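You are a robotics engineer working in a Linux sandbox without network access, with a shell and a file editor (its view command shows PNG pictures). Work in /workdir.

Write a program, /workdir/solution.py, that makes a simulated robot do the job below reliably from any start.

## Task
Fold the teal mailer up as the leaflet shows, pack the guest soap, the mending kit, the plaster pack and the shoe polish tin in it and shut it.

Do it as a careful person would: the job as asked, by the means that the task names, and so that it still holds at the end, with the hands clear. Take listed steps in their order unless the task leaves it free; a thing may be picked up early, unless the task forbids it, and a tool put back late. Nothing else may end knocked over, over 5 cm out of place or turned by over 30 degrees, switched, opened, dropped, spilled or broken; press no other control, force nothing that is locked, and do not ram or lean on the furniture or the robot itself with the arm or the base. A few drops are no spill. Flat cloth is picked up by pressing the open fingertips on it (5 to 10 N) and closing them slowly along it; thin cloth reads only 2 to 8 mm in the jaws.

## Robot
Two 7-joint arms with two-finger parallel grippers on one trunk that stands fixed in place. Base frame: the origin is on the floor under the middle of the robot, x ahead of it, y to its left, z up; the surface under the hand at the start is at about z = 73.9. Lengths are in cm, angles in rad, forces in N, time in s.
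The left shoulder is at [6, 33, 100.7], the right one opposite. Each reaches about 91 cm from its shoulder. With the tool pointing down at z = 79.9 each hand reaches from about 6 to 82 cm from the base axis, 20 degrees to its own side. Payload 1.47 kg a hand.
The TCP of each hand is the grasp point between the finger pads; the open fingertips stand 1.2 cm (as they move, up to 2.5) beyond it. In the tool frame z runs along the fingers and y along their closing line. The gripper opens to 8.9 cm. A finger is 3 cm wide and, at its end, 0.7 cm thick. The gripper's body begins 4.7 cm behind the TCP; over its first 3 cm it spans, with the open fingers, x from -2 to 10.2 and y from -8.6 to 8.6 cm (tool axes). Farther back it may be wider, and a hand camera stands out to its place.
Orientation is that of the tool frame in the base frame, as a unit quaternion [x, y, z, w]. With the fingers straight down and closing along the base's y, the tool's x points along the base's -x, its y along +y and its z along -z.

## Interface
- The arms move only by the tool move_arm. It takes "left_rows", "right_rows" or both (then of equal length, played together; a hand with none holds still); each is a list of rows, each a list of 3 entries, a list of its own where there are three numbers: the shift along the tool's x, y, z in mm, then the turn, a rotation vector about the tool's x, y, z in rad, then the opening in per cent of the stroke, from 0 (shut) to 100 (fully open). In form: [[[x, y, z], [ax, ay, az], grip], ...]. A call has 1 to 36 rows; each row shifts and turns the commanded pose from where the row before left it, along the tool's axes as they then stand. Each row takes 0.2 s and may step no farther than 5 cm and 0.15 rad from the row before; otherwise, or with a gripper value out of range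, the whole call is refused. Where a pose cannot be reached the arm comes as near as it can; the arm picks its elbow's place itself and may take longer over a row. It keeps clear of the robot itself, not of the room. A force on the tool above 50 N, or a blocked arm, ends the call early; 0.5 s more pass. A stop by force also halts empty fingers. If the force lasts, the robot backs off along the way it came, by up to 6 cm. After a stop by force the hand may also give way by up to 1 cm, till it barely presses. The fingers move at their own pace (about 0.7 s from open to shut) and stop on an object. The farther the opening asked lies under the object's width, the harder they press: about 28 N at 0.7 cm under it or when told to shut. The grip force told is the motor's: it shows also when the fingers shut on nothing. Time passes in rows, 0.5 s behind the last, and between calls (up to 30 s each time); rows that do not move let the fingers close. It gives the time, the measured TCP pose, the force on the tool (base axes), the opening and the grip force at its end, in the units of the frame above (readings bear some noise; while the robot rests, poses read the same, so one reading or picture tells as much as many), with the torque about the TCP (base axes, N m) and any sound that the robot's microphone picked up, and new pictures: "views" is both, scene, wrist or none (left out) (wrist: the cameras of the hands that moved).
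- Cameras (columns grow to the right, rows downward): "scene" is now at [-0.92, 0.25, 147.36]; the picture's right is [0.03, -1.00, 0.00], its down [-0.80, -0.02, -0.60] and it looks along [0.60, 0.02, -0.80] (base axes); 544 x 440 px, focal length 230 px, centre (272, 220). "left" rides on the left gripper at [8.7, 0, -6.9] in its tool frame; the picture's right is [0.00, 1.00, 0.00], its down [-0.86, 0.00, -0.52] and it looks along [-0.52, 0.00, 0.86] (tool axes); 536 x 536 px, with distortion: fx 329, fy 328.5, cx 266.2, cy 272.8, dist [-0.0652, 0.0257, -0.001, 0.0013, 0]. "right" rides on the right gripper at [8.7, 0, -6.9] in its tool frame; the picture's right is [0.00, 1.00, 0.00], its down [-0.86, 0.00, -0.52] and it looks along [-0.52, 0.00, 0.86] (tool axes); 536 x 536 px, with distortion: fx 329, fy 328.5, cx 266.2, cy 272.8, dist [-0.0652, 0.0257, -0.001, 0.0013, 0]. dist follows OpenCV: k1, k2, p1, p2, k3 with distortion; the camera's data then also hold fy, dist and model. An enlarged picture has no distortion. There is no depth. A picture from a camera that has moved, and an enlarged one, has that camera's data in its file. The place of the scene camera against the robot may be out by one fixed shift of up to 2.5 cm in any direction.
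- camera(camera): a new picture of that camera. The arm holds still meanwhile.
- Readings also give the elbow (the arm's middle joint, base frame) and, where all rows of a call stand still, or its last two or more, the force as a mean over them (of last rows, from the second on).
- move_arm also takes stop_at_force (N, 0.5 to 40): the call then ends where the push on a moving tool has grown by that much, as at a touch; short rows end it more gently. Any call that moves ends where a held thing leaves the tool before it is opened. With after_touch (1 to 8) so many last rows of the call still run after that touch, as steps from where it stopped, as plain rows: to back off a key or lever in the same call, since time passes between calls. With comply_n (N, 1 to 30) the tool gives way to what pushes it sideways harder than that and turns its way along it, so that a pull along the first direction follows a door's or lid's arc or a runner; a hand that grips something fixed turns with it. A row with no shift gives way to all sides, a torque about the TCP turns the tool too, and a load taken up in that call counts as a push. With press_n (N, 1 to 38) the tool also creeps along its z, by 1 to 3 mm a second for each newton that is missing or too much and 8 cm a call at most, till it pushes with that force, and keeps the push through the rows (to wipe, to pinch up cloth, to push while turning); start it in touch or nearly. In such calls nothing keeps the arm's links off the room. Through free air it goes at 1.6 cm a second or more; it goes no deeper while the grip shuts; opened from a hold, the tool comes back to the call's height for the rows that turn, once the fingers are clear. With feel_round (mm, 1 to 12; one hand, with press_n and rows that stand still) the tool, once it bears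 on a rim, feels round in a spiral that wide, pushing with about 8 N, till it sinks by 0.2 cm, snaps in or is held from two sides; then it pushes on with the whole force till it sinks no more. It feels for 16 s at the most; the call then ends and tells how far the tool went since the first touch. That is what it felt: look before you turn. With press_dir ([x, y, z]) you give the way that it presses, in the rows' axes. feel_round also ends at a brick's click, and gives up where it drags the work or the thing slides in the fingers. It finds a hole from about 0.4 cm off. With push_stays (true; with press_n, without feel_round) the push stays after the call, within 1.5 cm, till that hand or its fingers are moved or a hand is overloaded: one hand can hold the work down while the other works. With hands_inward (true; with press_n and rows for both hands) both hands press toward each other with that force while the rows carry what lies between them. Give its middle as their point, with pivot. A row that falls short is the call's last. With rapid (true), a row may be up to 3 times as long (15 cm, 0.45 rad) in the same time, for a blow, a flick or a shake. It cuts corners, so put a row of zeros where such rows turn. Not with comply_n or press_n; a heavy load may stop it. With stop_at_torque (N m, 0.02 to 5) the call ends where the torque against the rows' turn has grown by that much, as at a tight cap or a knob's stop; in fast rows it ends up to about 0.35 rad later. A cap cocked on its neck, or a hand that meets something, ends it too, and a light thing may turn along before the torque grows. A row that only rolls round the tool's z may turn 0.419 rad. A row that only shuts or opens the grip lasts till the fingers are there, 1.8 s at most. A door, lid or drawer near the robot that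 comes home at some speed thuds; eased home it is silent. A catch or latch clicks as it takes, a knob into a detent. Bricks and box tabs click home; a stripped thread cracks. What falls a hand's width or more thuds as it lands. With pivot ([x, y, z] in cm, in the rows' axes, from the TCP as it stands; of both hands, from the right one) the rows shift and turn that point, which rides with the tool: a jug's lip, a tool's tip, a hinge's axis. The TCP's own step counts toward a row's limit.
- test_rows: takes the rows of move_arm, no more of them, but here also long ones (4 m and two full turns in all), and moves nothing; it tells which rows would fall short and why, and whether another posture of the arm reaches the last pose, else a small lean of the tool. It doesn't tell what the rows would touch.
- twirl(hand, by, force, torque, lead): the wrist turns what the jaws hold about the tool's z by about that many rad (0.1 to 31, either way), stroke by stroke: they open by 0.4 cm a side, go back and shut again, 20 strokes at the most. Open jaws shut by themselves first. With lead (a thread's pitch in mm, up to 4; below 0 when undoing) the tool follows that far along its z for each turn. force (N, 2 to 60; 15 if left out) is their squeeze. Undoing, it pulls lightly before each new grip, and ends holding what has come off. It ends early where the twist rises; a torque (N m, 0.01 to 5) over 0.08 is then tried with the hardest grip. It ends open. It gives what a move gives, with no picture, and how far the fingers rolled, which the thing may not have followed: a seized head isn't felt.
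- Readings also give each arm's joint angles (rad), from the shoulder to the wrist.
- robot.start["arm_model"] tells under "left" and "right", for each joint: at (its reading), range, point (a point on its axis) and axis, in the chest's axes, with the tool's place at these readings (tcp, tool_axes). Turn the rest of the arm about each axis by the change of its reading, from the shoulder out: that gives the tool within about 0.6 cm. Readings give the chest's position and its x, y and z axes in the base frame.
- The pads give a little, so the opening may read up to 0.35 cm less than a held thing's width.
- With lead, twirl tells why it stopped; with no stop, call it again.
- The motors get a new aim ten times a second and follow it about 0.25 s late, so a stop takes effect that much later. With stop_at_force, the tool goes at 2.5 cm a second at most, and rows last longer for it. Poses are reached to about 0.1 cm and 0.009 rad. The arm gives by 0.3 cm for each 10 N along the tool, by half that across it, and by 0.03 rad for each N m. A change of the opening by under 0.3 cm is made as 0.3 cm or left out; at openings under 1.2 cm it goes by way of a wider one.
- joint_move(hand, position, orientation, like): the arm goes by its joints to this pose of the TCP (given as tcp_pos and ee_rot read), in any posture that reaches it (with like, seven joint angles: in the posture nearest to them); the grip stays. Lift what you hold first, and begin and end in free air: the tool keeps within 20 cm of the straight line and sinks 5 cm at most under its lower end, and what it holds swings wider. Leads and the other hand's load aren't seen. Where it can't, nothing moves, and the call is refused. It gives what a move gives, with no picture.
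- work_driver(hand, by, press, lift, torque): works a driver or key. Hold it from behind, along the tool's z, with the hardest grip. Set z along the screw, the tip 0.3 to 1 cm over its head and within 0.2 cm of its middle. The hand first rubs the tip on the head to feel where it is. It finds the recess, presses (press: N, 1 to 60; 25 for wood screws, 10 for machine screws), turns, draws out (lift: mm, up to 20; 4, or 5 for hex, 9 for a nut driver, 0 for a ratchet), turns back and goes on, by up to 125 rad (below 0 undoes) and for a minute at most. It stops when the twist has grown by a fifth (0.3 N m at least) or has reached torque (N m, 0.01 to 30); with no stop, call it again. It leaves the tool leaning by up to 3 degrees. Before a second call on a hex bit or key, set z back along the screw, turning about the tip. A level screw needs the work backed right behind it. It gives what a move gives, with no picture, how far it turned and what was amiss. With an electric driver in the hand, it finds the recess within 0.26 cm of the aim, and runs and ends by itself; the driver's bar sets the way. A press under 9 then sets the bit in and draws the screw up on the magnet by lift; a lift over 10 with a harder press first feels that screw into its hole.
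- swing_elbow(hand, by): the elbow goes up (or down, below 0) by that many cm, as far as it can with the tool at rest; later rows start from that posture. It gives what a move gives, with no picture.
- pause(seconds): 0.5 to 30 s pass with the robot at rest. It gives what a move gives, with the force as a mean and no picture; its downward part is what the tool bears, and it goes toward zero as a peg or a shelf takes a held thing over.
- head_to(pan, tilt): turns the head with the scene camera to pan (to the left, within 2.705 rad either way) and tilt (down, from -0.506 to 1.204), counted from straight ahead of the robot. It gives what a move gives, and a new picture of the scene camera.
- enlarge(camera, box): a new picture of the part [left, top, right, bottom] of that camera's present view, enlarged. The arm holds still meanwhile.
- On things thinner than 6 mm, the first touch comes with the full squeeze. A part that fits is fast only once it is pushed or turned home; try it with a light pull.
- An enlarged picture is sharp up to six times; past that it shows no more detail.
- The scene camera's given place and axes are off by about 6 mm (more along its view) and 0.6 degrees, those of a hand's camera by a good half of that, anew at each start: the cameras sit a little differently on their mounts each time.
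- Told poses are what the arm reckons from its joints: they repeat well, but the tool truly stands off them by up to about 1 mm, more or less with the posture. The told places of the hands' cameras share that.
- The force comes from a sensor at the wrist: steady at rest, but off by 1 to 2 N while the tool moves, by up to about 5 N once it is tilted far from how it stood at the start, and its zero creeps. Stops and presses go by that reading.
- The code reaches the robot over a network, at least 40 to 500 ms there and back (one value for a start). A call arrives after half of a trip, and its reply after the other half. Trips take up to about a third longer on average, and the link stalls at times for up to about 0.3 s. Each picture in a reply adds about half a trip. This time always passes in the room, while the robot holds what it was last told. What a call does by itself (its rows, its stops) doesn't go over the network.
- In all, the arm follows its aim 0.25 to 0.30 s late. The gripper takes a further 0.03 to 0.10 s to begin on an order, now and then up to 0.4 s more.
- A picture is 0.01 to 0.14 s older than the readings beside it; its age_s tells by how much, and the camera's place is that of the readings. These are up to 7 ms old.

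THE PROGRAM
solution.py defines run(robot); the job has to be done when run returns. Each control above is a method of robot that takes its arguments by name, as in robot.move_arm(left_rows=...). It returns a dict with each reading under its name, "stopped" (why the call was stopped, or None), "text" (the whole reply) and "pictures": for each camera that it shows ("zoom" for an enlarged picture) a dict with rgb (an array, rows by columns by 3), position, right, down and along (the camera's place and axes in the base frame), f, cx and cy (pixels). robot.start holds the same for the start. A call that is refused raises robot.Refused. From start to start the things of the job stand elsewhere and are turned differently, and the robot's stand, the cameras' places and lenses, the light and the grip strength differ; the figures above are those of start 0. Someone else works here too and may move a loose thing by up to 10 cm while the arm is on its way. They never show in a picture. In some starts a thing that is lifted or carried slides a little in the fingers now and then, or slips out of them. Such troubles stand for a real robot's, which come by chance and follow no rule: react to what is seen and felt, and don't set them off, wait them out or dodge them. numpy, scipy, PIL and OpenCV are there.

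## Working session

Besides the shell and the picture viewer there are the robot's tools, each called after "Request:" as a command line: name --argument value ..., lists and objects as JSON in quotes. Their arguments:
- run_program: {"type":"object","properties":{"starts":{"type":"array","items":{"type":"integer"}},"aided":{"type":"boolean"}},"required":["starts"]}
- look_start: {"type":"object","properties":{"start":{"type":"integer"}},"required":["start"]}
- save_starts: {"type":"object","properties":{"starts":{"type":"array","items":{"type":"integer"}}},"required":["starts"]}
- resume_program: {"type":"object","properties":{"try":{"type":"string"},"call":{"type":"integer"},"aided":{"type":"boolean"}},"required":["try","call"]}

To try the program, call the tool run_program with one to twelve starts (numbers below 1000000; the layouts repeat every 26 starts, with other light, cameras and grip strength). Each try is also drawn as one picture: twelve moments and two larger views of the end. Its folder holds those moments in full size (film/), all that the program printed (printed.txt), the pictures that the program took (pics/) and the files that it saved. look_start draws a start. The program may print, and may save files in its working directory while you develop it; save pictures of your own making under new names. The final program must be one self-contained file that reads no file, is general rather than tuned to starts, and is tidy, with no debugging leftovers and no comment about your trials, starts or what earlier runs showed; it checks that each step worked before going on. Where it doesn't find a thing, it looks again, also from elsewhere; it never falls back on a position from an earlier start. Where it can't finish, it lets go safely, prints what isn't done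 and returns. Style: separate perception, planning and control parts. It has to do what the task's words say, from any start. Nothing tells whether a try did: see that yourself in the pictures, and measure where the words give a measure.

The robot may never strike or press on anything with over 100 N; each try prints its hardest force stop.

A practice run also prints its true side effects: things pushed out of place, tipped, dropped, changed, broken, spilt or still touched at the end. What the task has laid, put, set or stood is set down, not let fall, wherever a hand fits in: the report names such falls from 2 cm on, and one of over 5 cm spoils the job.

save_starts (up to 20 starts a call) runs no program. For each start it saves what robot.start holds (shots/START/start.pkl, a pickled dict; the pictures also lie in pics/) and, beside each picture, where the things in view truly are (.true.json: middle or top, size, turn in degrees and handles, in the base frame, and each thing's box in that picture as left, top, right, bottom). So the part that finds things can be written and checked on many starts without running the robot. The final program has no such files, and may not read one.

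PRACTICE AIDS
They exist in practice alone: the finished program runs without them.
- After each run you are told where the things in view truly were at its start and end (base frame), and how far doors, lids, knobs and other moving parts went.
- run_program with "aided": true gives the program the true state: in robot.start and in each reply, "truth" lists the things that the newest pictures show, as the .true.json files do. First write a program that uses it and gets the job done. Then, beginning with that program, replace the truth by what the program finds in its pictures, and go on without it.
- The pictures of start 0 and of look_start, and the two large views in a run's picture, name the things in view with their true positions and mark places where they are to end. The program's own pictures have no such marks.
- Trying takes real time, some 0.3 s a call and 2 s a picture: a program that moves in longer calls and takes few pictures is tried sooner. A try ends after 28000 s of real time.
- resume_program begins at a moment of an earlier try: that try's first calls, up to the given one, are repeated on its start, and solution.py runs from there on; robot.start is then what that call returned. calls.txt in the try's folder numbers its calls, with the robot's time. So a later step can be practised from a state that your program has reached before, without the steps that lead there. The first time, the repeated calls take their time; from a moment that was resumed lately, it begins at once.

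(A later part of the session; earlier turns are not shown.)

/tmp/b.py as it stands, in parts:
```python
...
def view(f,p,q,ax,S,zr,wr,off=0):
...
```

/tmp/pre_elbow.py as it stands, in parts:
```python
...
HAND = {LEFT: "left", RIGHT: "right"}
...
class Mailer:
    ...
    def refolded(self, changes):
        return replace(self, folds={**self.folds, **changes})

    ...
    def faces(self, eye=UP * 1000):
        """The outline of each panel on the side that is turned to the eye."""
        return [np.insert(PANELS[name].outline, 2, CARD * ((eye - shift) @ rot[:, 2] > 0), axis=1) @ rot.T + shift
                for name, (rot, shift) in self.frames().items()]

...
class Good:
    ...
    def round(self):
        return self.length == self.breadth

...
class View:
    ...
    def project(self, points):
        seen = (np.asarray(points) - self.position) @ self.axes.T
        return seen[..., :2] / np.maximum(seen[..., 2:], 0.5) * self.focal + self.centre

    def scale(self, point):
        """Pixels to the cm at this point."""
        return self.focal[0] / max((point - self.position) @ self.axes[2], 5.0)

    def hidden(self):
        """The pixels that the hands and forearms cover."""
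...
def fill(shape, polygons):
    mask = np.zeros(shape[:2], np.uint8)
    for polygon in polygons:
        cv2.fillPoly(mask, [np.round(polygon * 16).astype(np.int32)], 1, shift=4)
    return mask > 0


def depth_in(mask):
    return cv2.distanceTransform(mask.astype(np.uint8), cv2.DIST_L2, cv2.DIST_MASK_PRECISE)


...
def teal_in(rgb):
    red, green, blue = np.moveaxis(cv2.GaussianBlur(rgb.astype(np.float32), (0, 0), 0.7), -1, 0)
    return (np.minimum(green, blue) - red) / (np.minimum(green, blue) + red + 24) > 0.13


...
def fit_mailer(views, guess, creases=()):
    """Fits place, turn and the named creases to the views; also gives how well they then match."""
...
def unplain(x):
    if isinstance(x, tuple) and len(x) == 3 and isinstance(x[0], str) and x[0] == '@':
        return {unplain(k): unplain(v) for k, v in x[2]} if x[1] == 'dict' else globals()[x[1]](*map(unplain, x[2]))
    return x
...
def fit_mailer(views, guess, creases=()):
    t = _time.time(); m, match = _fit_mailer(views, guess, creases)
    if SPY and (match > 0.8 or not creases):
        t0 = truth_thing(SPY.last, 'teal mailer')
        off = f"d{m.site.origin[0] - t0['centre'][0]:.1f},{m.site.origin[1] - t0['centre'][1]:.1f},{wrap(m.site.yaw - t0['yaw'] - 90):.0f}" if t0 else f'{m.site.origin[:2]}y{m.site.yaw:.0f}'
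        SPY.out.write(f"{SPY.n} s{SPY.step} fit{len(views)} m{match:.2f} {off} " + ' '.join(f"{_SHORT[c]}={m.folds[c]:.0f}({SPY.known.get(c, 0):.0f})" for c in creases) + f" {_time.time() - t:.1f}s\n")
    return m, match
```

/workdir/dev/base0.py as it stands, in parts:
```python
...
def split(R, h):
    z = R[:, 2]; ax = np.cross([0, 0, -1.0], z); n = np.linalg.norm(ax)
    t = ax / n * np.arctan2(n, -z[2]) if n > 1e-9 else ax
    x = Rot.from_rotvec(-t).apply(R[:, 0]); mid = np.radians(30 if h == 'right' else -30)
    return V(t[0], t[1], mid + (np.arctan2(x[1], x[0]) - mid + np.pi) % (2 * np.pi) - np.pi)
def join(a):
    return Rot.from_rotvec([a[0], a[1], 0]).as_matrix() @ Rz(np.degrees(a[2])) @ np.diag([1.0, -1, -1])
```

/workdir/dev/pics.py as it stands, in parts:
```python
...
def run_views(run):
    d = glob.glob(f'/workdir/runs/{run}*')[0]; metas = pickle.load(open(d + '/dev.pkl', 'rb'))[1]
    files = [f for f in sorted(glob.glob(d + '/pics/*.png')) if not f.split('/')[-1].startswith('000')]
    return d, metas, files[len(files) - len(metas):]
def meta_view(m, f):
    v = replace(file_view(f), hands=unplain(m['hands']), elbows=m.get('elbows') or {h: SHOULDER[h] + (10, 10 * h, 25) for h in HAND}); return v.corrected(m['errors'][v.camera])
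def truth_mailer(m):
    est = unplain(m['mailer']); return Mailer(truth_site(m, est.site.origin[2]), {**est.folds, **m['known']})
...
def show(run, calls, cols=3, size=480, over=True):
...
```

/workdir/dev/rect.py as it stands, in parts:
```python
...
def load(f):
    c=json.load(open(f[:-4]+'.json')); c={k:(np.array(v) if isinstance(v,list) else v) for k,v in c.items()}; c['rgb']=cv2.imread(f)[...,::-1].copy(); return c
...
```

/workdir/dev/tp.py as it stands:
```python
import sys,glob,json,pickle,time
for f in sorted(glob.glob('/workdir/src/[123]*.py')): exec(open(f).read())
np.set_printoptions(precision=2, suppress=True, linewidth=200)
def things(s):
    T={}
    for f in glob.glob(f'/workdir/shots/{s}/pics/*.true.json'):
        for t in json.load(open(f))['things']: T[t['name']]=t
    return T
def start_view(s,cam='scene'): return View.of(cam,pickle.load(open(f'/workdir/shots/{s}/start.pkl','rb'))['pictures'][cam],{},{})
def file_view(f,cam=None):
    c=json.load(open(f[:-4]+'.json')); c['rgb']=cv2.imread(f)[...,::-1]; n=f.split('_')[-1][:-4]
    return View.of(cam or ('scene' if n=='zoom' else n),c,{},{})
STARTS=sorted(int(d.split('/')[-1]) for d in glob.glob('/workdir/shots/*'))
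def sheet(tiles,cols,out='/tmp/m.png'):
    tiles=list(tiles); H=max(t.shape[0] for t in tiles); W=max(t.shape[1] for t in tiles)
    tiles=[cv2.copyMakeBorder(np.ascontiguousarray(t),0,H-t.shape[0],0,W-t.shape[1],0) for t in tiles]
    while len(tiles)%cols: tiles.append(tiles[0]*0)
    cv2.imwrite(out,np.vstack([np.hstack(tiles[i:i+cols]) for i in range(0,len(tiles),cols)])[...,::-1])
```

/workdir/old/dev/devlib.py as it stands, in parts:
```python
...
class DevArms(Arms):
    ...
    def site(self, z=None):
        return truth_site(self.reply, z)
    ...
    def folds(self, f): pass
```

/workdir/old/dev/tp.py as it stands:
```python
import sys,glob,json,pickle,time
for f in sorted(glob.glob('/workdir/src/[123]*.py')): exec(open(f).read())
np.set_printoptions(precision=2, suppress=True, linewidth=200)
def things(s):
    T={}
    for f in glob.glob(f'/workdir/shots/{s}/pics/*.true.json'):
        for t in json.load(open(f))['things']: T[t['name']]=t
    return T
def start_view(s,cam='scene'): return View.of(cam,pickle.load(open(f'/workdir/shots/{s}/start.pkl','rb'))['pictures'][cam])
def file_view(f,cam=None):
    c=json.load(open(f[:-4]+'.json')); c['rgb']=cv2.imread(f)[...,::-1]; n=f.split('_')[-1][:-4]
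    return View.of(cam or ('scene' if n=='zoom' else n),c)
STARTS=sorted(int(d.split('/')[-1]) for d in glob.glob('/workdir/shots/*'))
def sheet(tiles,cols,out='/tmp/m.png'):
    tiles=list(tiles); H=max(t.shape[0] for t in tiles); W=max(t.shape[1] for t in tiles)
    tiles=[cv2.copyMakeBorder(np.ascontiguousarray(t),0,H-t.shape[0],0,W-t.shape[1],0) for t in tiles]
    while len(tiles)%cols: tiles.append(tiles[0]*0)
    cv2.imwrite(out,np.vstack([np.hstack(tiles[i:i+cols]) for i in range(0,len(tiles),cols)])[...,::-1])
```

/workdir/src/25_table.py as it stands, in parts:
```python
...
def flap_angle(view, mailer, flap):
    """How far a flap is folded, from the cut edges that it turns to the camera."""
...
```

```bash
cd /workdir && grep -E "^(2(0[3-9]|1[0-9]|2[0-4])) " runs/047_start1/trace.txt | awk -F' ## ' '{print $1, $2}' | sed -E 's/ [lr](BE|FE|OUT|IN|TOP)=[0-9]+//g; s/ s8 move//' | cut -c1-330; echo; dev/t 047_start18 8 2 | grep _fold_wing; dev/t 047_start18 8 1 | grep _fold_wing; dev/t 047_start16 13 1 | grep -E "^[0-9]+ [12] m" | head -12; ls runs/047_start1/film
```

```text
203 s8 came look:1444 t0 M[51.4,0.0,74.0]y-2t0 B=89 F=90  gu[62.6,37.7,74.8]y-55t0 me[82.1,18.9,74.7]y149t0 pl[67.3,-32.3,74.7]y-25t0 sh[51.5,-35.9,74.7]y16t0
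203 s8 fit2 m0.87 d0.2,0.1,-1 LID=-11(-11) TUCK=-0(-0) 0.3s 
204 _pinch:1497 t390 lF1,0,0w6.01 rF0,0,0w0.29 M[51.4,0.0,74.0]y-2t0 B=89 F=90  [-0.7,0.7,0.8,1.7,0.8,1.2,1.3][61.11,12.88,97.11]g0 [-1.4,-0.7,2.0,2.2,1.0,0.9,1.5][45.75,-5.8,79.27]g26
205 _approach:1504 t394 lF0,0,0w6.01 rF0,0,0w0.29 M[51.4,0.0,74.0]y-2t0 B=89 F=90 LID=-11  [-0.5,0.7,0.9,1.8,0.8,1.0,1.3][60.03,4.57,93.74]g0 [-1.4,-0.7,2.0,2.2,1.0,0.9,1.5][45.75,-5.8,79.27]g25
206 _pinch:1499 t395 lF0,0,0w0.29 rF0,1,0w0.29 M[51.4,0.0,74.1]y-2t0 B=89 F=90 LID=-12  [-0.6,0.7,0.9,1.8,0.8,1.0,1.3][60.11,4.91,93.86]g25 [-1.4,-0.7,2.0,2.2,1.0,0.9,1.5][45.76,-5.79,79.28]g25
207 fold_tuck_and_wings:1792 t400 lF0,-3,1w0.33 rF0,3,0w0.33 M[51.5,0.0,74.0]y-3t0 F=90 LID=-10 TUCK=112  [-1.0,1.4,1.3,2.2,1.4,0.4,-1.5][55.83,5.1,89.72]g25 [-1.4,-0.7,2.0,2.2,1.0,0.9,1.5][45.77,-5.76,79.29]g26
208 s8 swin fold_tuck_and_wings:1793 t401 lF0,-3,3w0.29 rF0,2,0w0.33 M[51.4,0.0,74.1]y-3t0 F=90 LID=-11 TUCK=112  [-0.9,1.1,1.2,2.2,1.6,0.7,-1.5][55.91,5.1,89.73]g24 [-1.4,-0.7,2.0,2.2,1.0,0.9,1.5][45.76,-5.77,79.29]g25
209 fold_tuck_and_wings:1793 t403 lF1,-1,0w0.29 rF0,1,0w0.29 M[51.4,0.0,74.0]y-2t0 B=90 F=90 LID=-13 TUCK=58  [-0.8,0.7,1.2,2.1,1.3,0.6,-0.1][56.97,5.05,92.88]g25 [-1.4,-0.7,2.0,2.2,1.0,0.9,1.5][45.74,-5.83,79.28]g24
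210 _unpinch:1521 t405 lF1,0,0w0.29 rF0,1,0w3.00 M[51.4,0.0,74.0]y-2t0 F=90 LID=-13 TUCK=58  [-0.8,0.7,1.2,2.1,1.3,0.6,-0.1][56.97,5.05,92.89]g25 [-1.3,-0.6,1.7,2.1,0.8,1.0,1.6][45.7,-6.28,86.31]g0
211 fold_tuck_and_wings:1796 t408 lF1,1,1w0.29 rF0,0,0w0.00 M[51.4,0.0,74.0]y-3t0 B=90 LID=-13 TUCK=57  [-0.8,0.7,1.2,2.1,1.3,0.6,-0.1][56.96,5.06,92.9]g25 [-0.8,-0.3,1.0,2.5,0.6,0.9,-0.1][43.35,-21.94,88.2]g23
212 _fold_wing:1809 t414 lF1,0,1w0.29 rF0,1,0w4.97 M[51.4,0.0,74.0]y-3t0 LID=-13 TUCK=58  [-0.8,0.7,1.2,2.1,1.3,0.6,-0.1][56.97,5.07,92.89]g25 [-0.8,1.1,0.9,1.7,0.8,1.0,-2.1][62.79,-15.14,84.83]g0
213 _fold_wing:1810 t421 lF4,2,0w0.29 rF-3,-3,3w0.81 M[51.4,0.2,74.3]y-2t3 B=90 LID=-10 TUCK=57 rW=172  [-0.8,0.7,1.2,2.1,1.3,0.6,-0.1][57.13,5.23,92.9]g26 [-0.7,1.0,1.0,1.9,0.9,0.8,-2.2][57.84,-7.35,86.03]g28
214 _fold_wing:1814 t424 lF1,0,0w0.29 rF0,1,0w5.12 M[51.4,0.0,74.0]y-3t0 LID=-13 TUCK=57 rW=91  [-0.8,0.7,1.2,2.1,1.3,0.6,-0.1][56.95,5.04,92.88]g25 [-0.9,0.9,1.0,2.0,0.9,0.9,-2.2][57.14,-12.34,86.03]g0
215 _fold_wing:1815 t426 lF1,0,0w0.29 rF0,1,0w5.12 M[51.4,0.1,74.1]y-3t0 B=90 LID=-13 TUCK=57 rW=91  [-0.8,0.7,1.2,2.1,1.3,0.6,-0.1][56.97,5.05,92.9]g25 [-1.0,0.8,1.0,2.0,0.9,1.1,-2.1][56.8,-18.4,90.12]g0
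216 _pinch:1497 t430 lF1,0,0w0.29 rF0,0,0w2.60 M[51.4,0.0,74.1]y-3t0 B=90 LID=-13 TUCK=57 rW=91  [-0.8,0.7,1.2,2.1,1.3,0.6,-0.1][56.96,5.05,92.89]g25 [-1.1,0.2,1.1,2.4,1.6,1.0,-0.1][53.5,-13.7,95.35]g0
217 _approach:1504 t435 lF1,0,0w0.29 rF0,0,0w2.60 M[51.4,0.0,74.0]y-3t0 B=90 LID=-13 TUCK=57 rW=91  [-0.8,0.7,1.2,2.1,1.3,0.6,-0.1][56.95,5.05,92.89]g25 [-0.8,0.5,1.1,2.2,1.6,0.7,-0.2][56.35,-5.48,92.86]g0
218 _pinch:1499 t436 lF0,1,0w0.29 rF1,-1,2w0.33 M[51.4,0.1,74.0]y-3t0 B=90 LID=-13 TUCK=57 rW=91  [-0.8,0.7,1.2,2.1,1.3,0.6,-0.1][56.94,5.09,92.89]g24 [-0.8,0.5,1.1,2.2,1.6,0.7,-0.2][56.4,-5.46,92.91]g25
219 _unpinch:1521 t438 lF1,0,-1w2.00 rF0,0,3w0.33 M[51.4,0.1,74.0]y-3t0 B=90 LID=-13 TUCK=57 rW=91  [-1.2,0.5,1.3,2.3,1.2,0.8,0.0][54.96,13.57,95.31]g0 [-0.8,0.5,1.1,2.2,1.6,0.7,-0.2][56.33,-5.37,92.91]g24
220 _fold_wing:1809 t444 lF1,0,-1w5.04 rF0,1,3w0.33 M[51.3,0.1,74.0]y-3t0 LID=-13 TUCK=57 rW=91  [-0.8,1.3,1.1,1.6,0.3,1.0,-1.8][64.4,14.1,84.88]g0 [-0.8,0.5,1.1,2.2,1.6,0.7,-0.2][56.35,-5.39,92.89]g25
221 _fold_wing:1810 t452 lF-1,10,-3w3.12 rF2,-10,3w0.33 M[51.6,-0.8,74.2]y-3t1 B=90 LID=-14 TUCK=58 lW=77 rW=90  [-0.9,1.3,1.2,1.9,0.4,0.8,-1.8][58.83,7.43,85.74]g19 [-0.8,0.5,1.1,2.2,1.7,0.7,-0.2][56.84,-6.44,92.82]g25
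222 _fold_wing:1814 t455 lF2,1,-1w5.12 rF-1,0,0w0.29 M[50.3,0.1,74.4]y-1t2 LID=-14 TUCK=60 lW=60 rW=90  [-1.0,1.3,1.2,1.9,0.4,0.8,-1.8][58.48,11.83,86.05]g0 [-0.8,0.5,1.1,2.2,1.6,0.7,-0.2][56.28,-5.49,92.8]g25
223 s8 swin _fold_wing:1815 t456 lF2,0,-1w5.12 rF-1,0,0w0.29 M[50.4,0.2,74.4]y-1t2 LID=-14 TUCK=60 lW=63 rW=90  [-0.7,0.9,0.8,1.8,0.9,1.1,-2.1][58.5,11.86,86.14]g0 [-0.8,0.5,1.1,2.2,1.6,0.7,-0.2][56.28,-5.48,92.82]g24
224 _fold_wing:1815 t458 lF1,0,-1w5.12 rF0,0,1w0.29 M[50.6,0.3,74.4]y-1t2 B=90 LID=-14 TUCK=59 lW=40 rW=90  [-0.8,0.9,0.8,1.8,0.8,1.2,-2.0][58.81,17.88,90.14]g0 [-0.8,0.5,1.1,2.2,1.6,0.7,-0.2][56.33,-5.48,92.84]g24

200 _fold_wing:809 [-0.8,0.8,1.2,2.1,1.3,0.5,-0.1][57.6,4.96,92.2]g24 [-1.0,1.8,1.4,1.7,-0.3,0.9,-1.4][63.8,-15.1,84.08]g0
201 _fold_wing:810 [-0.8,0.8,1.2,2.1,1.3,0.5,-0.1][57.6,4.99,92.2]g23 [-1.0,1.4,1.2,1.7,0.2,0.8,-1.7][63.75,-15.12,84.1]g0
202 _fold_wing:810 [-0.8,0.8,1.2,2.1,1.3,0.5,-0.1][57.68,5.09,92.2]g24 [-0.9,1.4,1.3,2.0,0.2,0.6,-1.7][58.78,-7.32,85.26]g27
203 _fold_wing:814 [-0.9,0.8,1.2,2.1,1.3,0.5,-0.1][57.67,5.11,92.18]g24 [-0.8,1.1,1.1,1.9,0.8,0.8,-2.1][58.75,-7.31,85.28]g27
204 _fold_wing:814 [-0.8,0.8,1.2,2.1,1.3,0.5,-0.1][57.59,4.96,92.2]g24 [-0.9,1.1,1.0,1.9,0.7,0.8,-2.1][58.09,-12.45,85.33]g0
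205 _fold_wing:815 [-0.8,0.8,1.2,2.1,1.3,0.5,-0.1][57.59,4.96,92.21]g23 [-1.0,1.0,1.1,1.9,0.7,1.0,-2.0][57.89,-18.32,89.33]g0
211 _fold_wing:809 [-0.8,1.4,1.2,1.5,0.2,1.0,-1.7][65.08,14.08,84.26]g0 [-0.0,0.3,0.2,2.2,1.8,1.0,-0.2][57.25,-5.47,92.23]g24
212 _fold_wing:810 [-0.9,1.4,1.2,1.8,0.3,0.7,-1.8][59.27,6.76,85.41]g27 [-0.0,0.3,0.2,2.2,1.8,1.0,-0.2][57.42,-5.65,92.23]g24
213 _fold_wing:814 [-1.0,1.3,1.2,1.8,0.3,0.8,-1.8][59.1,11.77,85.4]g0 [-0.0,0.3,0.2,2.2,1.8,1.0,-0.2][57.25,-5.51,92.23]g24
214 _fold_wing:815 [-0.7,1.0,0.9,1.8,0.8,1.0,-2.1][59.11,11.78,85.43]g0 [-0.0,0.3,0.2,2.2,1.8,1.0,-0.2][57.24,-5.49,92.22]g24
215 _fold_wing:815 [-0.9,0.9,0.9,1.8,0.8,1.2,-2.0][59.21,17.73,89.51]g0 [-0.0,0.3,0.2,2.2,1.8,1.0,-0.2][57.25,-5.49,92.22]g24
200  _fold_wing:809 lF-1,0,3w0.28 rw5.04 M[52.4,-0.1,73.3]y-2t0 LID=-12 TUCK=57 rIN=86 rTOP=93 
201 s8 swin _fold_wing:810 lF-1,0,3w0.28 rw5.04 M[52.4,0.0,73.3]y-2t0 LID=-12 TUCK=57 rIN=86 rTOP=93 
202  _fold_wing:810 lF0,2,4w0.28 rF-2,-3,0w0.84 M[52.5,0.1,73.3]y-2t0 B=90 LID=-12 TUCK=57 rIN=86 rTOP=93 rW=172 
203 s8 swin _fold_wing:814 lF0,2,3w0.28 rF-2,-3,-1w0.84 M[52.5,0.0,73.3]y-2t0 B=90 LID=-12 TUCK=57 rIN=86 rTOP=93 rW=172 
204  _fold_wing:814 lF-1,0,4w0.28 rw5.04 M[52.4,-0.1,73.3]y-2t0 LID=-12 TUCK=56 rIN=86 rTOP=93 rW=96 
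205  _fold_wing:815 lF-2,0,3w0.28 rw5.04 M[52.4,-0.1,73.3]y-2t0 B=90 LID=-12 TUCK=56 rTOP=93 rW=96 
211  _fold_wing:809 lF0,-1,3w5.04 rF0,0,2w0.32 M[52.3,0.1,73.3]y-2t0 LID=-13 TUCK=57 rTOP=93 rW=96 
212  _fold_wing:810 lF-4,2,4w0.84 rF3,-2,0w0.32 M[52.5,0.0,73.4]y-3t1 B=90 LID=-12 TUCK=57 lW=172 rW=96 
213  _fold_wing:814 lF0,-1,3w4.97 rF0,-1,2w0.32 M[52.4,0.0,73.3]y-2t0 LID=-13 TUCK=57 lW=91 rTOP=93 rW=96 
214 s8 swin _fold_wing:815 lF0,0,3w4.97 rF0,-1,2w0.32 M[52.4,0.1,73.3]y-2t0 LID=-13 TUCK=57 lW=91 rTOP=93 rW=96 
215  _fold_wing:815 lF-1,-1,4w4.97 rF0,-1,2w0.32 M[52.4,0.1,73.3]y-2t0 B=90 LID=-13 TUCK=57 lW=91 rTOP=93 rW=96 
298 2 m0.83 d0.1,-0.1,-0 LID=-9(-12) TUCK=54(56) 0.2s
300 1 m0.67 d42.7,-28.4,72  0.2s
302 1 m0.32 d28.1,-19.9,-94  0.2s
00_0s.png
01_25s.png
02_61s.png
03_90s.png
04_136s.png
05_180s.png
06_255s.png
07_320s.png
08_444s.png
09_553s.png
10_706s.png
11_745s.png
```

```bash
cd /workdir && cat src/20_perception.py
```

```text
# ======================================================================================================
# Perception: what the pictures show
# ======================================================================================================


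@dataclass(frozen=True)
class View:
    """A picture without distortion, its camera (axes: right, down, along) and where the hands and elbows stood."""
    camera: str
    rgb: np.ndarray
    position: np.ndarray
    axes: np.ndarray
    focal: np.ndarray
    centre: np.ndarray
    hands: dict
    elbows: dict

    @staticmethod
    def of(camera, picture, hands, elbows):
        focal, centre = vec(picture["f"], picture.get("fy", picture["f"])), vec(picture["cx"], picture["cy"]) - 0.5
        rgb = np.ascontiguousarray(picture["rgb"], np.uint8)
        if picture.get("dist") is not None:
            matrix = np.array([[focal[0], 0, centre[0]], [0, focal[1], centre[1]], [0, 0, 1]])
            rgb = cv2.undistort(rgb, matrix, vec(*picture["dist"]))
        axes = np.array([picture[name] for name in ("right", "down", "along")], float)
        return View(camera, rgb, vec(*picture["position"]), axes, focal, centre, hands, elbows)

    def corrected(self, error):
        """With the camera shifted and turned (cm and degrees, in its own axes) to where it truly sits."""
        return replace(self, position=self.position + error[:3] @ self.axes, axes=turn(error[3:], -1.0) @ self.axes)

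    def project(self, points):
        seen = (np.asarray(points) - self.position) @ self.axes.T
        return seen[..., :2] / np.maximum(seen[..., 2:], 0.5) * self.focal + self.centre

    def scale(self, point):
        """Pixels to the cm at this point."""
        return self.focal[0] / max((point - self.position) @ self.axes[2], 5.0)

    def hidden(self):
        """The pixels that the hands and forearms cover."""
        hulls = []
        for hand, pose in self.hands.items():
            parts = hand_hulls(pose) + forearm_hulls(pose, self.elbows[hand])
            in_front = [hull for hull in parts if np.mean((hull - self.position) @ self.axes[2]) > 3]
            hulls += hand_hulls(pose)[1:] if HAND[hand] == self.camera else in_front
        return fill(self.rgb.shape, [cv2.convexHull(self.project(hull).astype(np.float32)) for hull in hulls])

    def sample(self, image, points):
        pixels = self.project(points)
        return ndimage.map_coordinates(image, [pixels[..., 1], pixels[..., 0]], order=1, mode="nearest")


@dataclass(frozen=True)
class Plan:
    """A square grid on a level plane; rows run along x and columns along y."""
    middle: np.ndarray
    half: float
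    cell: float

    def points(self):
        ticks = np.arange(-self.half, self.half + 1e-6, self.cell)
        return self.middle + np.stack(np.broadcast_arrays(ticks[:, None], ticks[None, :], 0.0), axis=-1)

    def picture(self, view):
        pixels = view.project(self.points()).astype(np.float32)
        smooth = cv2.GaussianBlur(view.rgb, (0, 0), max(0.5, 0.4 * self.cell * view.scale(self.middle)))
        return cv2.remap(smooth, pixels, None, cv2.INTER_LINEAR)

    def share(self, view, mask):
        return cv2.remap(mask.astype(np.float32), view.project(self.points()).astype(np.float32), None, cv2.INTER_LINEAR)

    def cover(self, polygons):
        size = int(round(2 * self.half / self.cell)) + 1
        return fill((size, size), [(np.asarray(p) - self.middle + self.half)[:, 1::-1] / self.cell for p in polygons])


def fill(shape, polygons):
    mask = np.zeros(shape[:2], np.uint8)
    for polygon in polygons:
        cv2.fillPoly(mask, [np.round(polygon * 16).astype(np.int32)], 1, shift=4)
    return mask > 0


def depth_in(mask):
    return cv2.distanceTransform(mask.astype(np.uint8), cv2.DIST_L2, cv2.DIST_MASK_PRECISE)


def rim_distance(mask):
    """Pixels from the mask's rim, below zero inside it."""
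    return cv2.GaussianBlur(np.where(mask, 0.5 - depth_in(mask), np.minimum(depth_in(~mask), 999) - 0.5), (0, 0), 0.8)


def without_gaps(mask, radius):
    return depth_in(depth_in(~mask) <= radius) > radius


def teal_in(rgb):
    red, green, blue = np.moveaxis(cv2.GaussianBlur(rgb.astype(np.float32), (0, 0), 0.7), -1, 0)
    return (np.minimum(green, blue) - red) / (np.minimum(green, blue) + red + 24) > 0.13


class Outline:
    """Compares the rim of the teal in one view with that of a supposed mailer."""

    def __init__(self, view, mailer):
        self.scale = view.scale(mailer.site.origin)
        self.teal = without_gaps(teal_in(view.rgb), 0.3 * self.scale)
        self.distance = rim_distance(self.teal) / self.scale
        self.open = depth_in(np.pad(~view.hidden()[1:-1, 1:-1], 1))
        self.rim = {}

    def trace(self, view, mailer):
        """Picks the points of the panels that lie on the silhouette's rim; card that is seen edge-on shows no teal."""
        silhouette = fill(view.rgb.shape, [view.project(face) for face in mailer.faces(view.position)])
        around = without_gaps(~without_gaps(silhouette, 0.4 * self.scale), 0.4 * self.scale)
        off_rim = np.abs(rim_distance(around))
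        for name, (rot, shift) in mailer.frames().items():
            points = np.insert(RIMS[name][0], 2, CARD * ((view.position - shift) @ rot[:, 2] > 0), axis=1)
            placed = points @ rot.T + shift
            self.rim[name] = points[(view.sample(self.open, placed) > 5) & (view.sample(off_rim, placed) < 1.4)]

    def gaps(self, view, mailer):
        points = [self.rim[name] @ rot.T + shift for name, (rot, shift) in mailer.frames().items()]
        return view.sample(self.distance, np.vstack(points))

    def match(self, view, mailer):
        """The share of the supposed rim that the picture bears out."""
        self.trace(view, mailer)
        gaps = np.abs(self.gaps(view, mailer))
        return np.sum(gaps < 0.15 + 1.5 / self.scale) / max(len(gaps), 80)


def spot_mailer(view, folds, level):
    """A first idea of where the mailer is, from trying its shape at every place and turn."""
    plan = Plan(vec(55, 0, level), 80, 1.0)
    teal = teal_in(plan.picture(view)).astype(np.float32)
    best = (-np.inf, None)
    for yaw in range(-180, 180, 6):
        faces = Mailer(Site(plan.middle, yaw), folds).faces(view.position)
        rays = [face - view.position for face in faces]
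        shadow = replace(plan, half=45).cover([view.position + ray * (level - view.position[2]) / ray[:, 2:]
                                               for ray in rays])
        pattern = (2.0 * shadow - (depth_in(~shadow) < 4)).astype(np.float32)
        score = cv2.filter2D(teal, -1, pattern, borderType=cv2.BORDER_CONSTANT) - 0.4 * shadow.sum()
        if score.max() > best[0]:
            best = score.max(), Site(plan.points()[np.unravel_index(score.argmax(), score.shape)], yaw)
    return Mailer(best[1], folds)


def tempered(gaps, slack):
    """Gaps for a least-squares fit, in which those well over the slack count for little."""
    return np.sign(gaps) * slack * np.sqrt(np.log1p((gaps / slack) ** 2))


def settle(misfits, start):
    return start + least_squares(lambda x: misfits(start + x), np.zeros(len(start)), ftol=1e-4, max_nfev=30).x


def fit_mailer(views, guess, creases=()):
    """Fits place, turn and the named creases to the views; also gives how well they then match."""
    outlines = [(Outline(view, guess), view) for view in views]

    def build(values):
        angles = {name: np.clip(guess.folds.get(name, 0) + 8 * change, -25, 110) for name, change in zip(creases, values[3:])}
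        return guess.moved(values[0], values[1], values[2] * 4).refolded(angles)

    def misfits(values, slack):
        gaps = [outline.gaps(view, build(values)) - 0.04 * blur for (outline, view), blur in zip(outlines, values[-len(views):])]
        return np.r_[tempered(np.concatenate(gaps), slack), 0.1 * values]

    values = np.zeros(3 + len(creases) + len(views))
    for slack in (1.5, 0.5, 0.2, 0.1):
        for outline, view in outlines:
            outline.trace(view, build(values))
        values = settle(partial(misfits, slack=slack), values)
    return build(values), np.percentile([outline.match(view, build(values)) for outline, view in outlines], 75)


CAMERA_PLAY = {"scene": (1.5, 0.6), "left": (0.3, 0.35), "right": (0.3, 0.35)}


def calibrate(views, guess):
    """How each camera sits on its mount, such that all views agree on one flat blank; also that blank."""
    outlines = [Outline(view, guess) for view in views]
    play = np.repeat(list(CAMERA_PLAY.values()), 3, axis=1)

    def build(values):
        errors = dict(zip(CAMERA_PLAY, values[3:21].reshape(3, 6) * play))
        return errors, guess.moved(*values[:3]), [view.corrected(errors[view.camera]) for view in views]

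    def misfits(values, slack):
        _, blank, corrected = build(values)
        gaps = [outline.gaps(view, blank) - 0.1 * blur for outline, view, blur in zip(outlines, corrected, values[21:])]
        return np.r_[tempered(np.concatenate(gaps), slack), 0.2 * values[3:]]

    values = np.zeros(21 + len(views))
    for slack in (2.0, 0.6, 0.2, 0.1):
        _, blank, corrected = build(values)
        for outline, view in zip(outlines, corrected):
            outline.trace(view, blank)
        values = settle(partial(misfits, slack=slack), values)
    return build(values)[:2]
```

```bash
cd /workdir && cat > /tmp/q.py <<'E'
exec(open('/workdir/dev/pics.py').read())
d,metas,files=run_views('047_start16')
for m in metas:
    if m['step']==13: s=unplain(m['mailer']); print(m['call'],m['camera'],s.site.origin,round(s.site.yaw),round(s.folds['lid']))
show('047_start16',[297,298,300,301,302,312],3,400)
E
python3 /tmp/q.py | head -14; cp /tmp/m.png /tmp/m1.png; python3 -c "
from PIL import Image
im=Image.open('/workdir/runs/047_start1/film/08_444s.png'); print(im.size)"
```

```text
297 scene [51.74 -0.09 73.89] -2 -9
298 right [51.74 -0.09 73.89] -2 -9
300 scene [51.75 -0.05 73.89] -2 -9
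301 scene [51.75 -0.05 73.89] -2 -9
302 scene [51.75 -0.05 73.89] -2 -9
310 scene [ 94.26 -28.4   73.89] 70 -9
311 scene [ 94.26 -28.4   73.89] 70 -9
312 scene [ 94.26 -28.4   73.89] 70 -9
318 scene [55.51 -0.26 73.89] -182 15
319 scene [55.51 -0.26 73.89] -182 15
320 scene [55.51 -0.26 73.89] -182 15
325 scene [55.5  -0.26 73.89] -182 13
331 scene [55.51 -0.27 73.89] -182 13
332 scene [55.51 -0.27 73.89] -182 13
(640, 400)
```

View /tmp/m1.png

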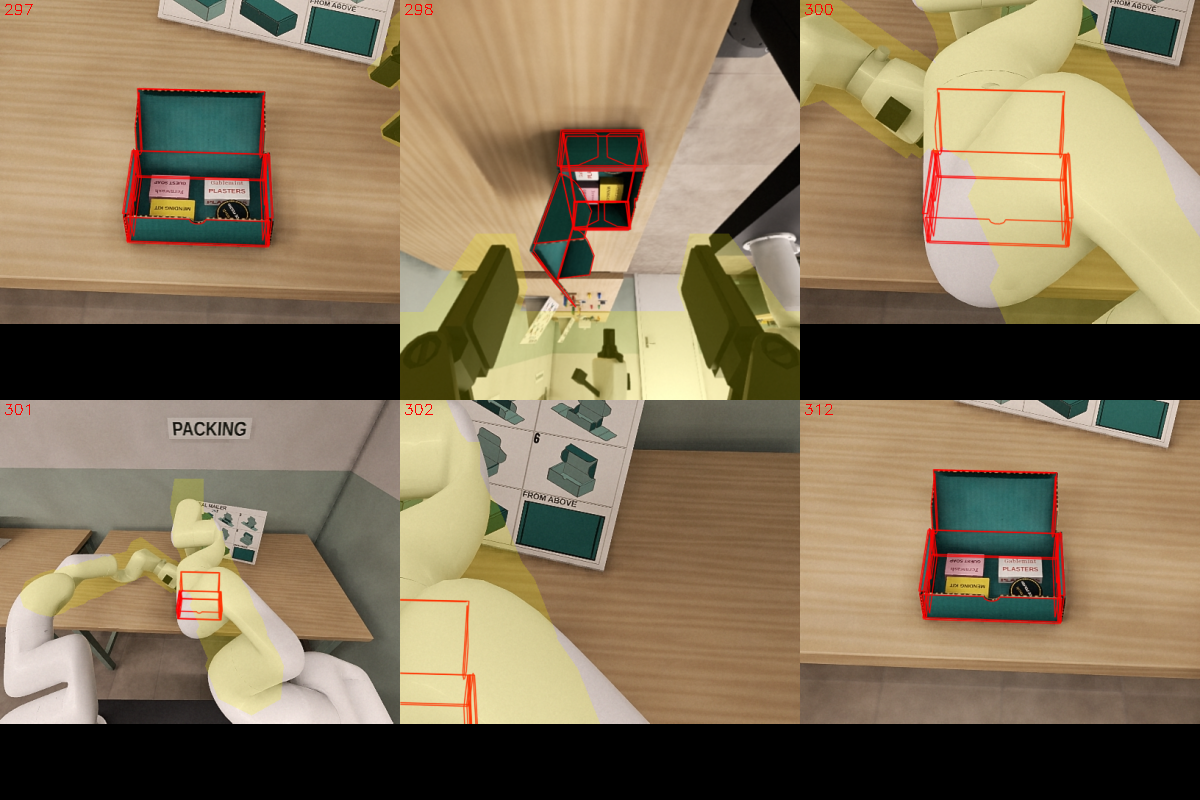

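View /workdir/runs/047_start1/film/08_444s.png

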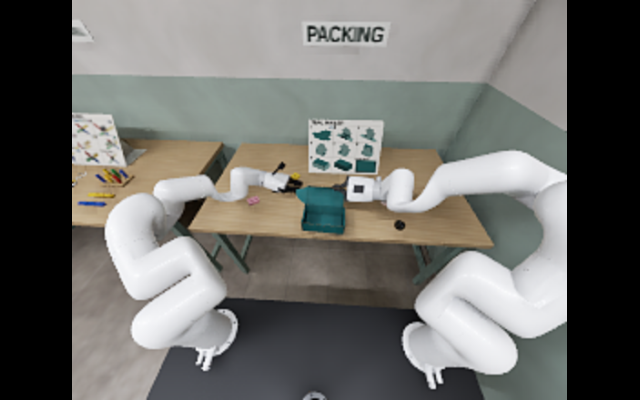

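```bash
cd /workdir && cat > /tmp/q.py <<'E'
exec(open('/workdir/dev/pics.py').read())
def stray(view, mailer, hand):
    """share of the place where an unfolded wing would show that is teal, outside the silhouette"""
    sil = lambda m: fill(view.rgb.shape, [view.project(f) for f in m.faces(view.position)])
    out = np.any([sil(mailer.refolded({('wing',hand):a})) for a in (0,50)],axis=0) & (depth_in(~sil(mailer)) > 0.6*view.scale(mailer.site.origin)) & ~view.hidden()
    return np.sum(out & teal_in(view.rgb))/view.scale(mailer.site.origin)**2, out.sum()/view.scale(mailer.site.origin)**2
for run in ('047_start1/','047_start18','047_start9','047_start15','047_start19','046_start46','045_start17','044_start4'):
    d,metas,files=run_views(run.rstrip('/')) if run[-1]!='/' else (lambda d:(d,)+(lambda ms:(ms,[f for f in sorted(glob.glob(d+'/pics/*.png')) if not f.split('/')[-1].startswith('000')][-len(ms):]))(pickle.load(open(d+'/dev.pkl','rb'))[1]))('/workdir/runs/'+run[:-1])
    o=[]
    for m,f in zip(metas,files):
        w=' '.join(m['where'])
        if m['camera']=='scene' and (m['step']==8 and '_take' not in w or m['step']==13 and '_lid_angle' in w):
            v=meta_view(m,f); est=unplain(m['mailer']); t=truth_mailer(m)
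            if v.focal[0]<300: continue
            g=t.refolded({('wing',1):88,('wing',-1):88}); g,ma=fit_mailer([v],g,('lid','tuck') if m['step']==8 else ())
            o.append(f"{m['call']}:L{t.folds['lid']:.0f} m{ma:.2f} "+' '.join(f"W{t.folds['wing',h]:.0f}>{flap_angle(v,g,('wing',h))}/%.1f/%.0f"%stray(v,g,h) for h in HAND))
    print(run,' | '.join(o))
E
python3 /tmp/q.py
```

```text
047_start1/ 229:L-14 m0.91 W40>42/17.6/26 W90>90/0.0/29 | 296:L-14 m0.87 W40>42/17.4/27 W90>90/0.0/29 | 307:L11 m0.91 W32>33/10.5/21 W90>93/0.0/22 | 316:L11 m0.91 W32>33/10.4/20 W90>93/0.0/22 | 334:L17 m0.94 W30>33/7.1/17 W90>93/0.0/18 | 346:L76 m0.91 W-17>90/14.4/20 W90>84/0.0/21 | 355:L87 m0.90 W-26>-27/15.4/21 W90>72/0.0/22
047_start18 221:L-13 m0.90 W91>93/0.0/25 W96>99/0.0/27 | 287:L-13 m0.85 W91>93/0.0/26 W96>96/0.0/27 | 298:L86 m0.99 W91>66/0.0/20 W96>69/0.0/21 | 305:L92 m0.99 W91>78/0.0/20 W96>66/0.0/22
047_start9 266:L-14 m0.87 W91>93/0.0/36 W96>96/0.0/24 | 327:L-14 m0.85 W91>93/0.0/36 W96>96/0.0/24 | 338:L83 m1.00 W91>75/0.0/24 W96>72/0.0/18 | 345:L92 m1.00 W91>72/0.0/26 W96>60/0.0/18
047_start15 242:L-11 m0.89 W92>93/0.0/27 W92>93/0.0/27 | 310:L-11 m0.78 W92>93/0.0/27 W92>93/0.0/28 | 321:L84 m0.99 W92>75/0.0/20 W92>75/0.0/20 | 328:L92 m0.99 W92>69/0.0/21 W92>63/0.0/21
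047_start19 275:L-13 m0.89 W92>93/0.0/26 W93>93/0.0/28 | 332:L-13 m0.83 W92>93/0.0/27 W93>93/0.0/28 | 343:L84 m0.99 W92>75/0.0/19 W93>75/0.0/21 | 350:L91 m1.00 W92>69/0.0/20 W93>63/0.0/21
046_start46 253:L-11 m0.94 W91>93/0.0/26 W91>90/0.0/28 | 310:L-11 m0.93 W91>93/0.0/27 W91>90/0.0/29 | 323:L84 m1.00 W91>66/0.0/20 W90>69/0.0/22 | 330:L92 m1.00 W91>78/0.0/21 W90>66/0.0/23 | 338:L92 m1.00 W91>78/0.0/21 W90>84/0.0/22 | 345:L92 m1.00 W91>78/0.0/20 W90>84/0.0/22
045_start17 249:L-14 m0.93 W91>93/0.0/26 W90>90/0.0/28 | 307:L-14 m0.92 W91>93/0.0/26 W90>90/0.0/28 | 318:L81 m1.00 W91>78/0.0/19 W90>75/0.0/21 | 325:L91 m1.00 W91>69/0.0/20 W90>66/0.0/22
044_start4 287:L-12 m0.91 W91>93/0.0/26 W91>93/0.0/29 | 343:L-12 m0.89 W91>93/0.0/26 W91>93/0.0/30 | 354:L84 m0.95 W91>75/0.0/19 W91>75/0.0/23 | 361:L92 m1.00 W91>81/0.0/20 W91>81/0.0/23
```

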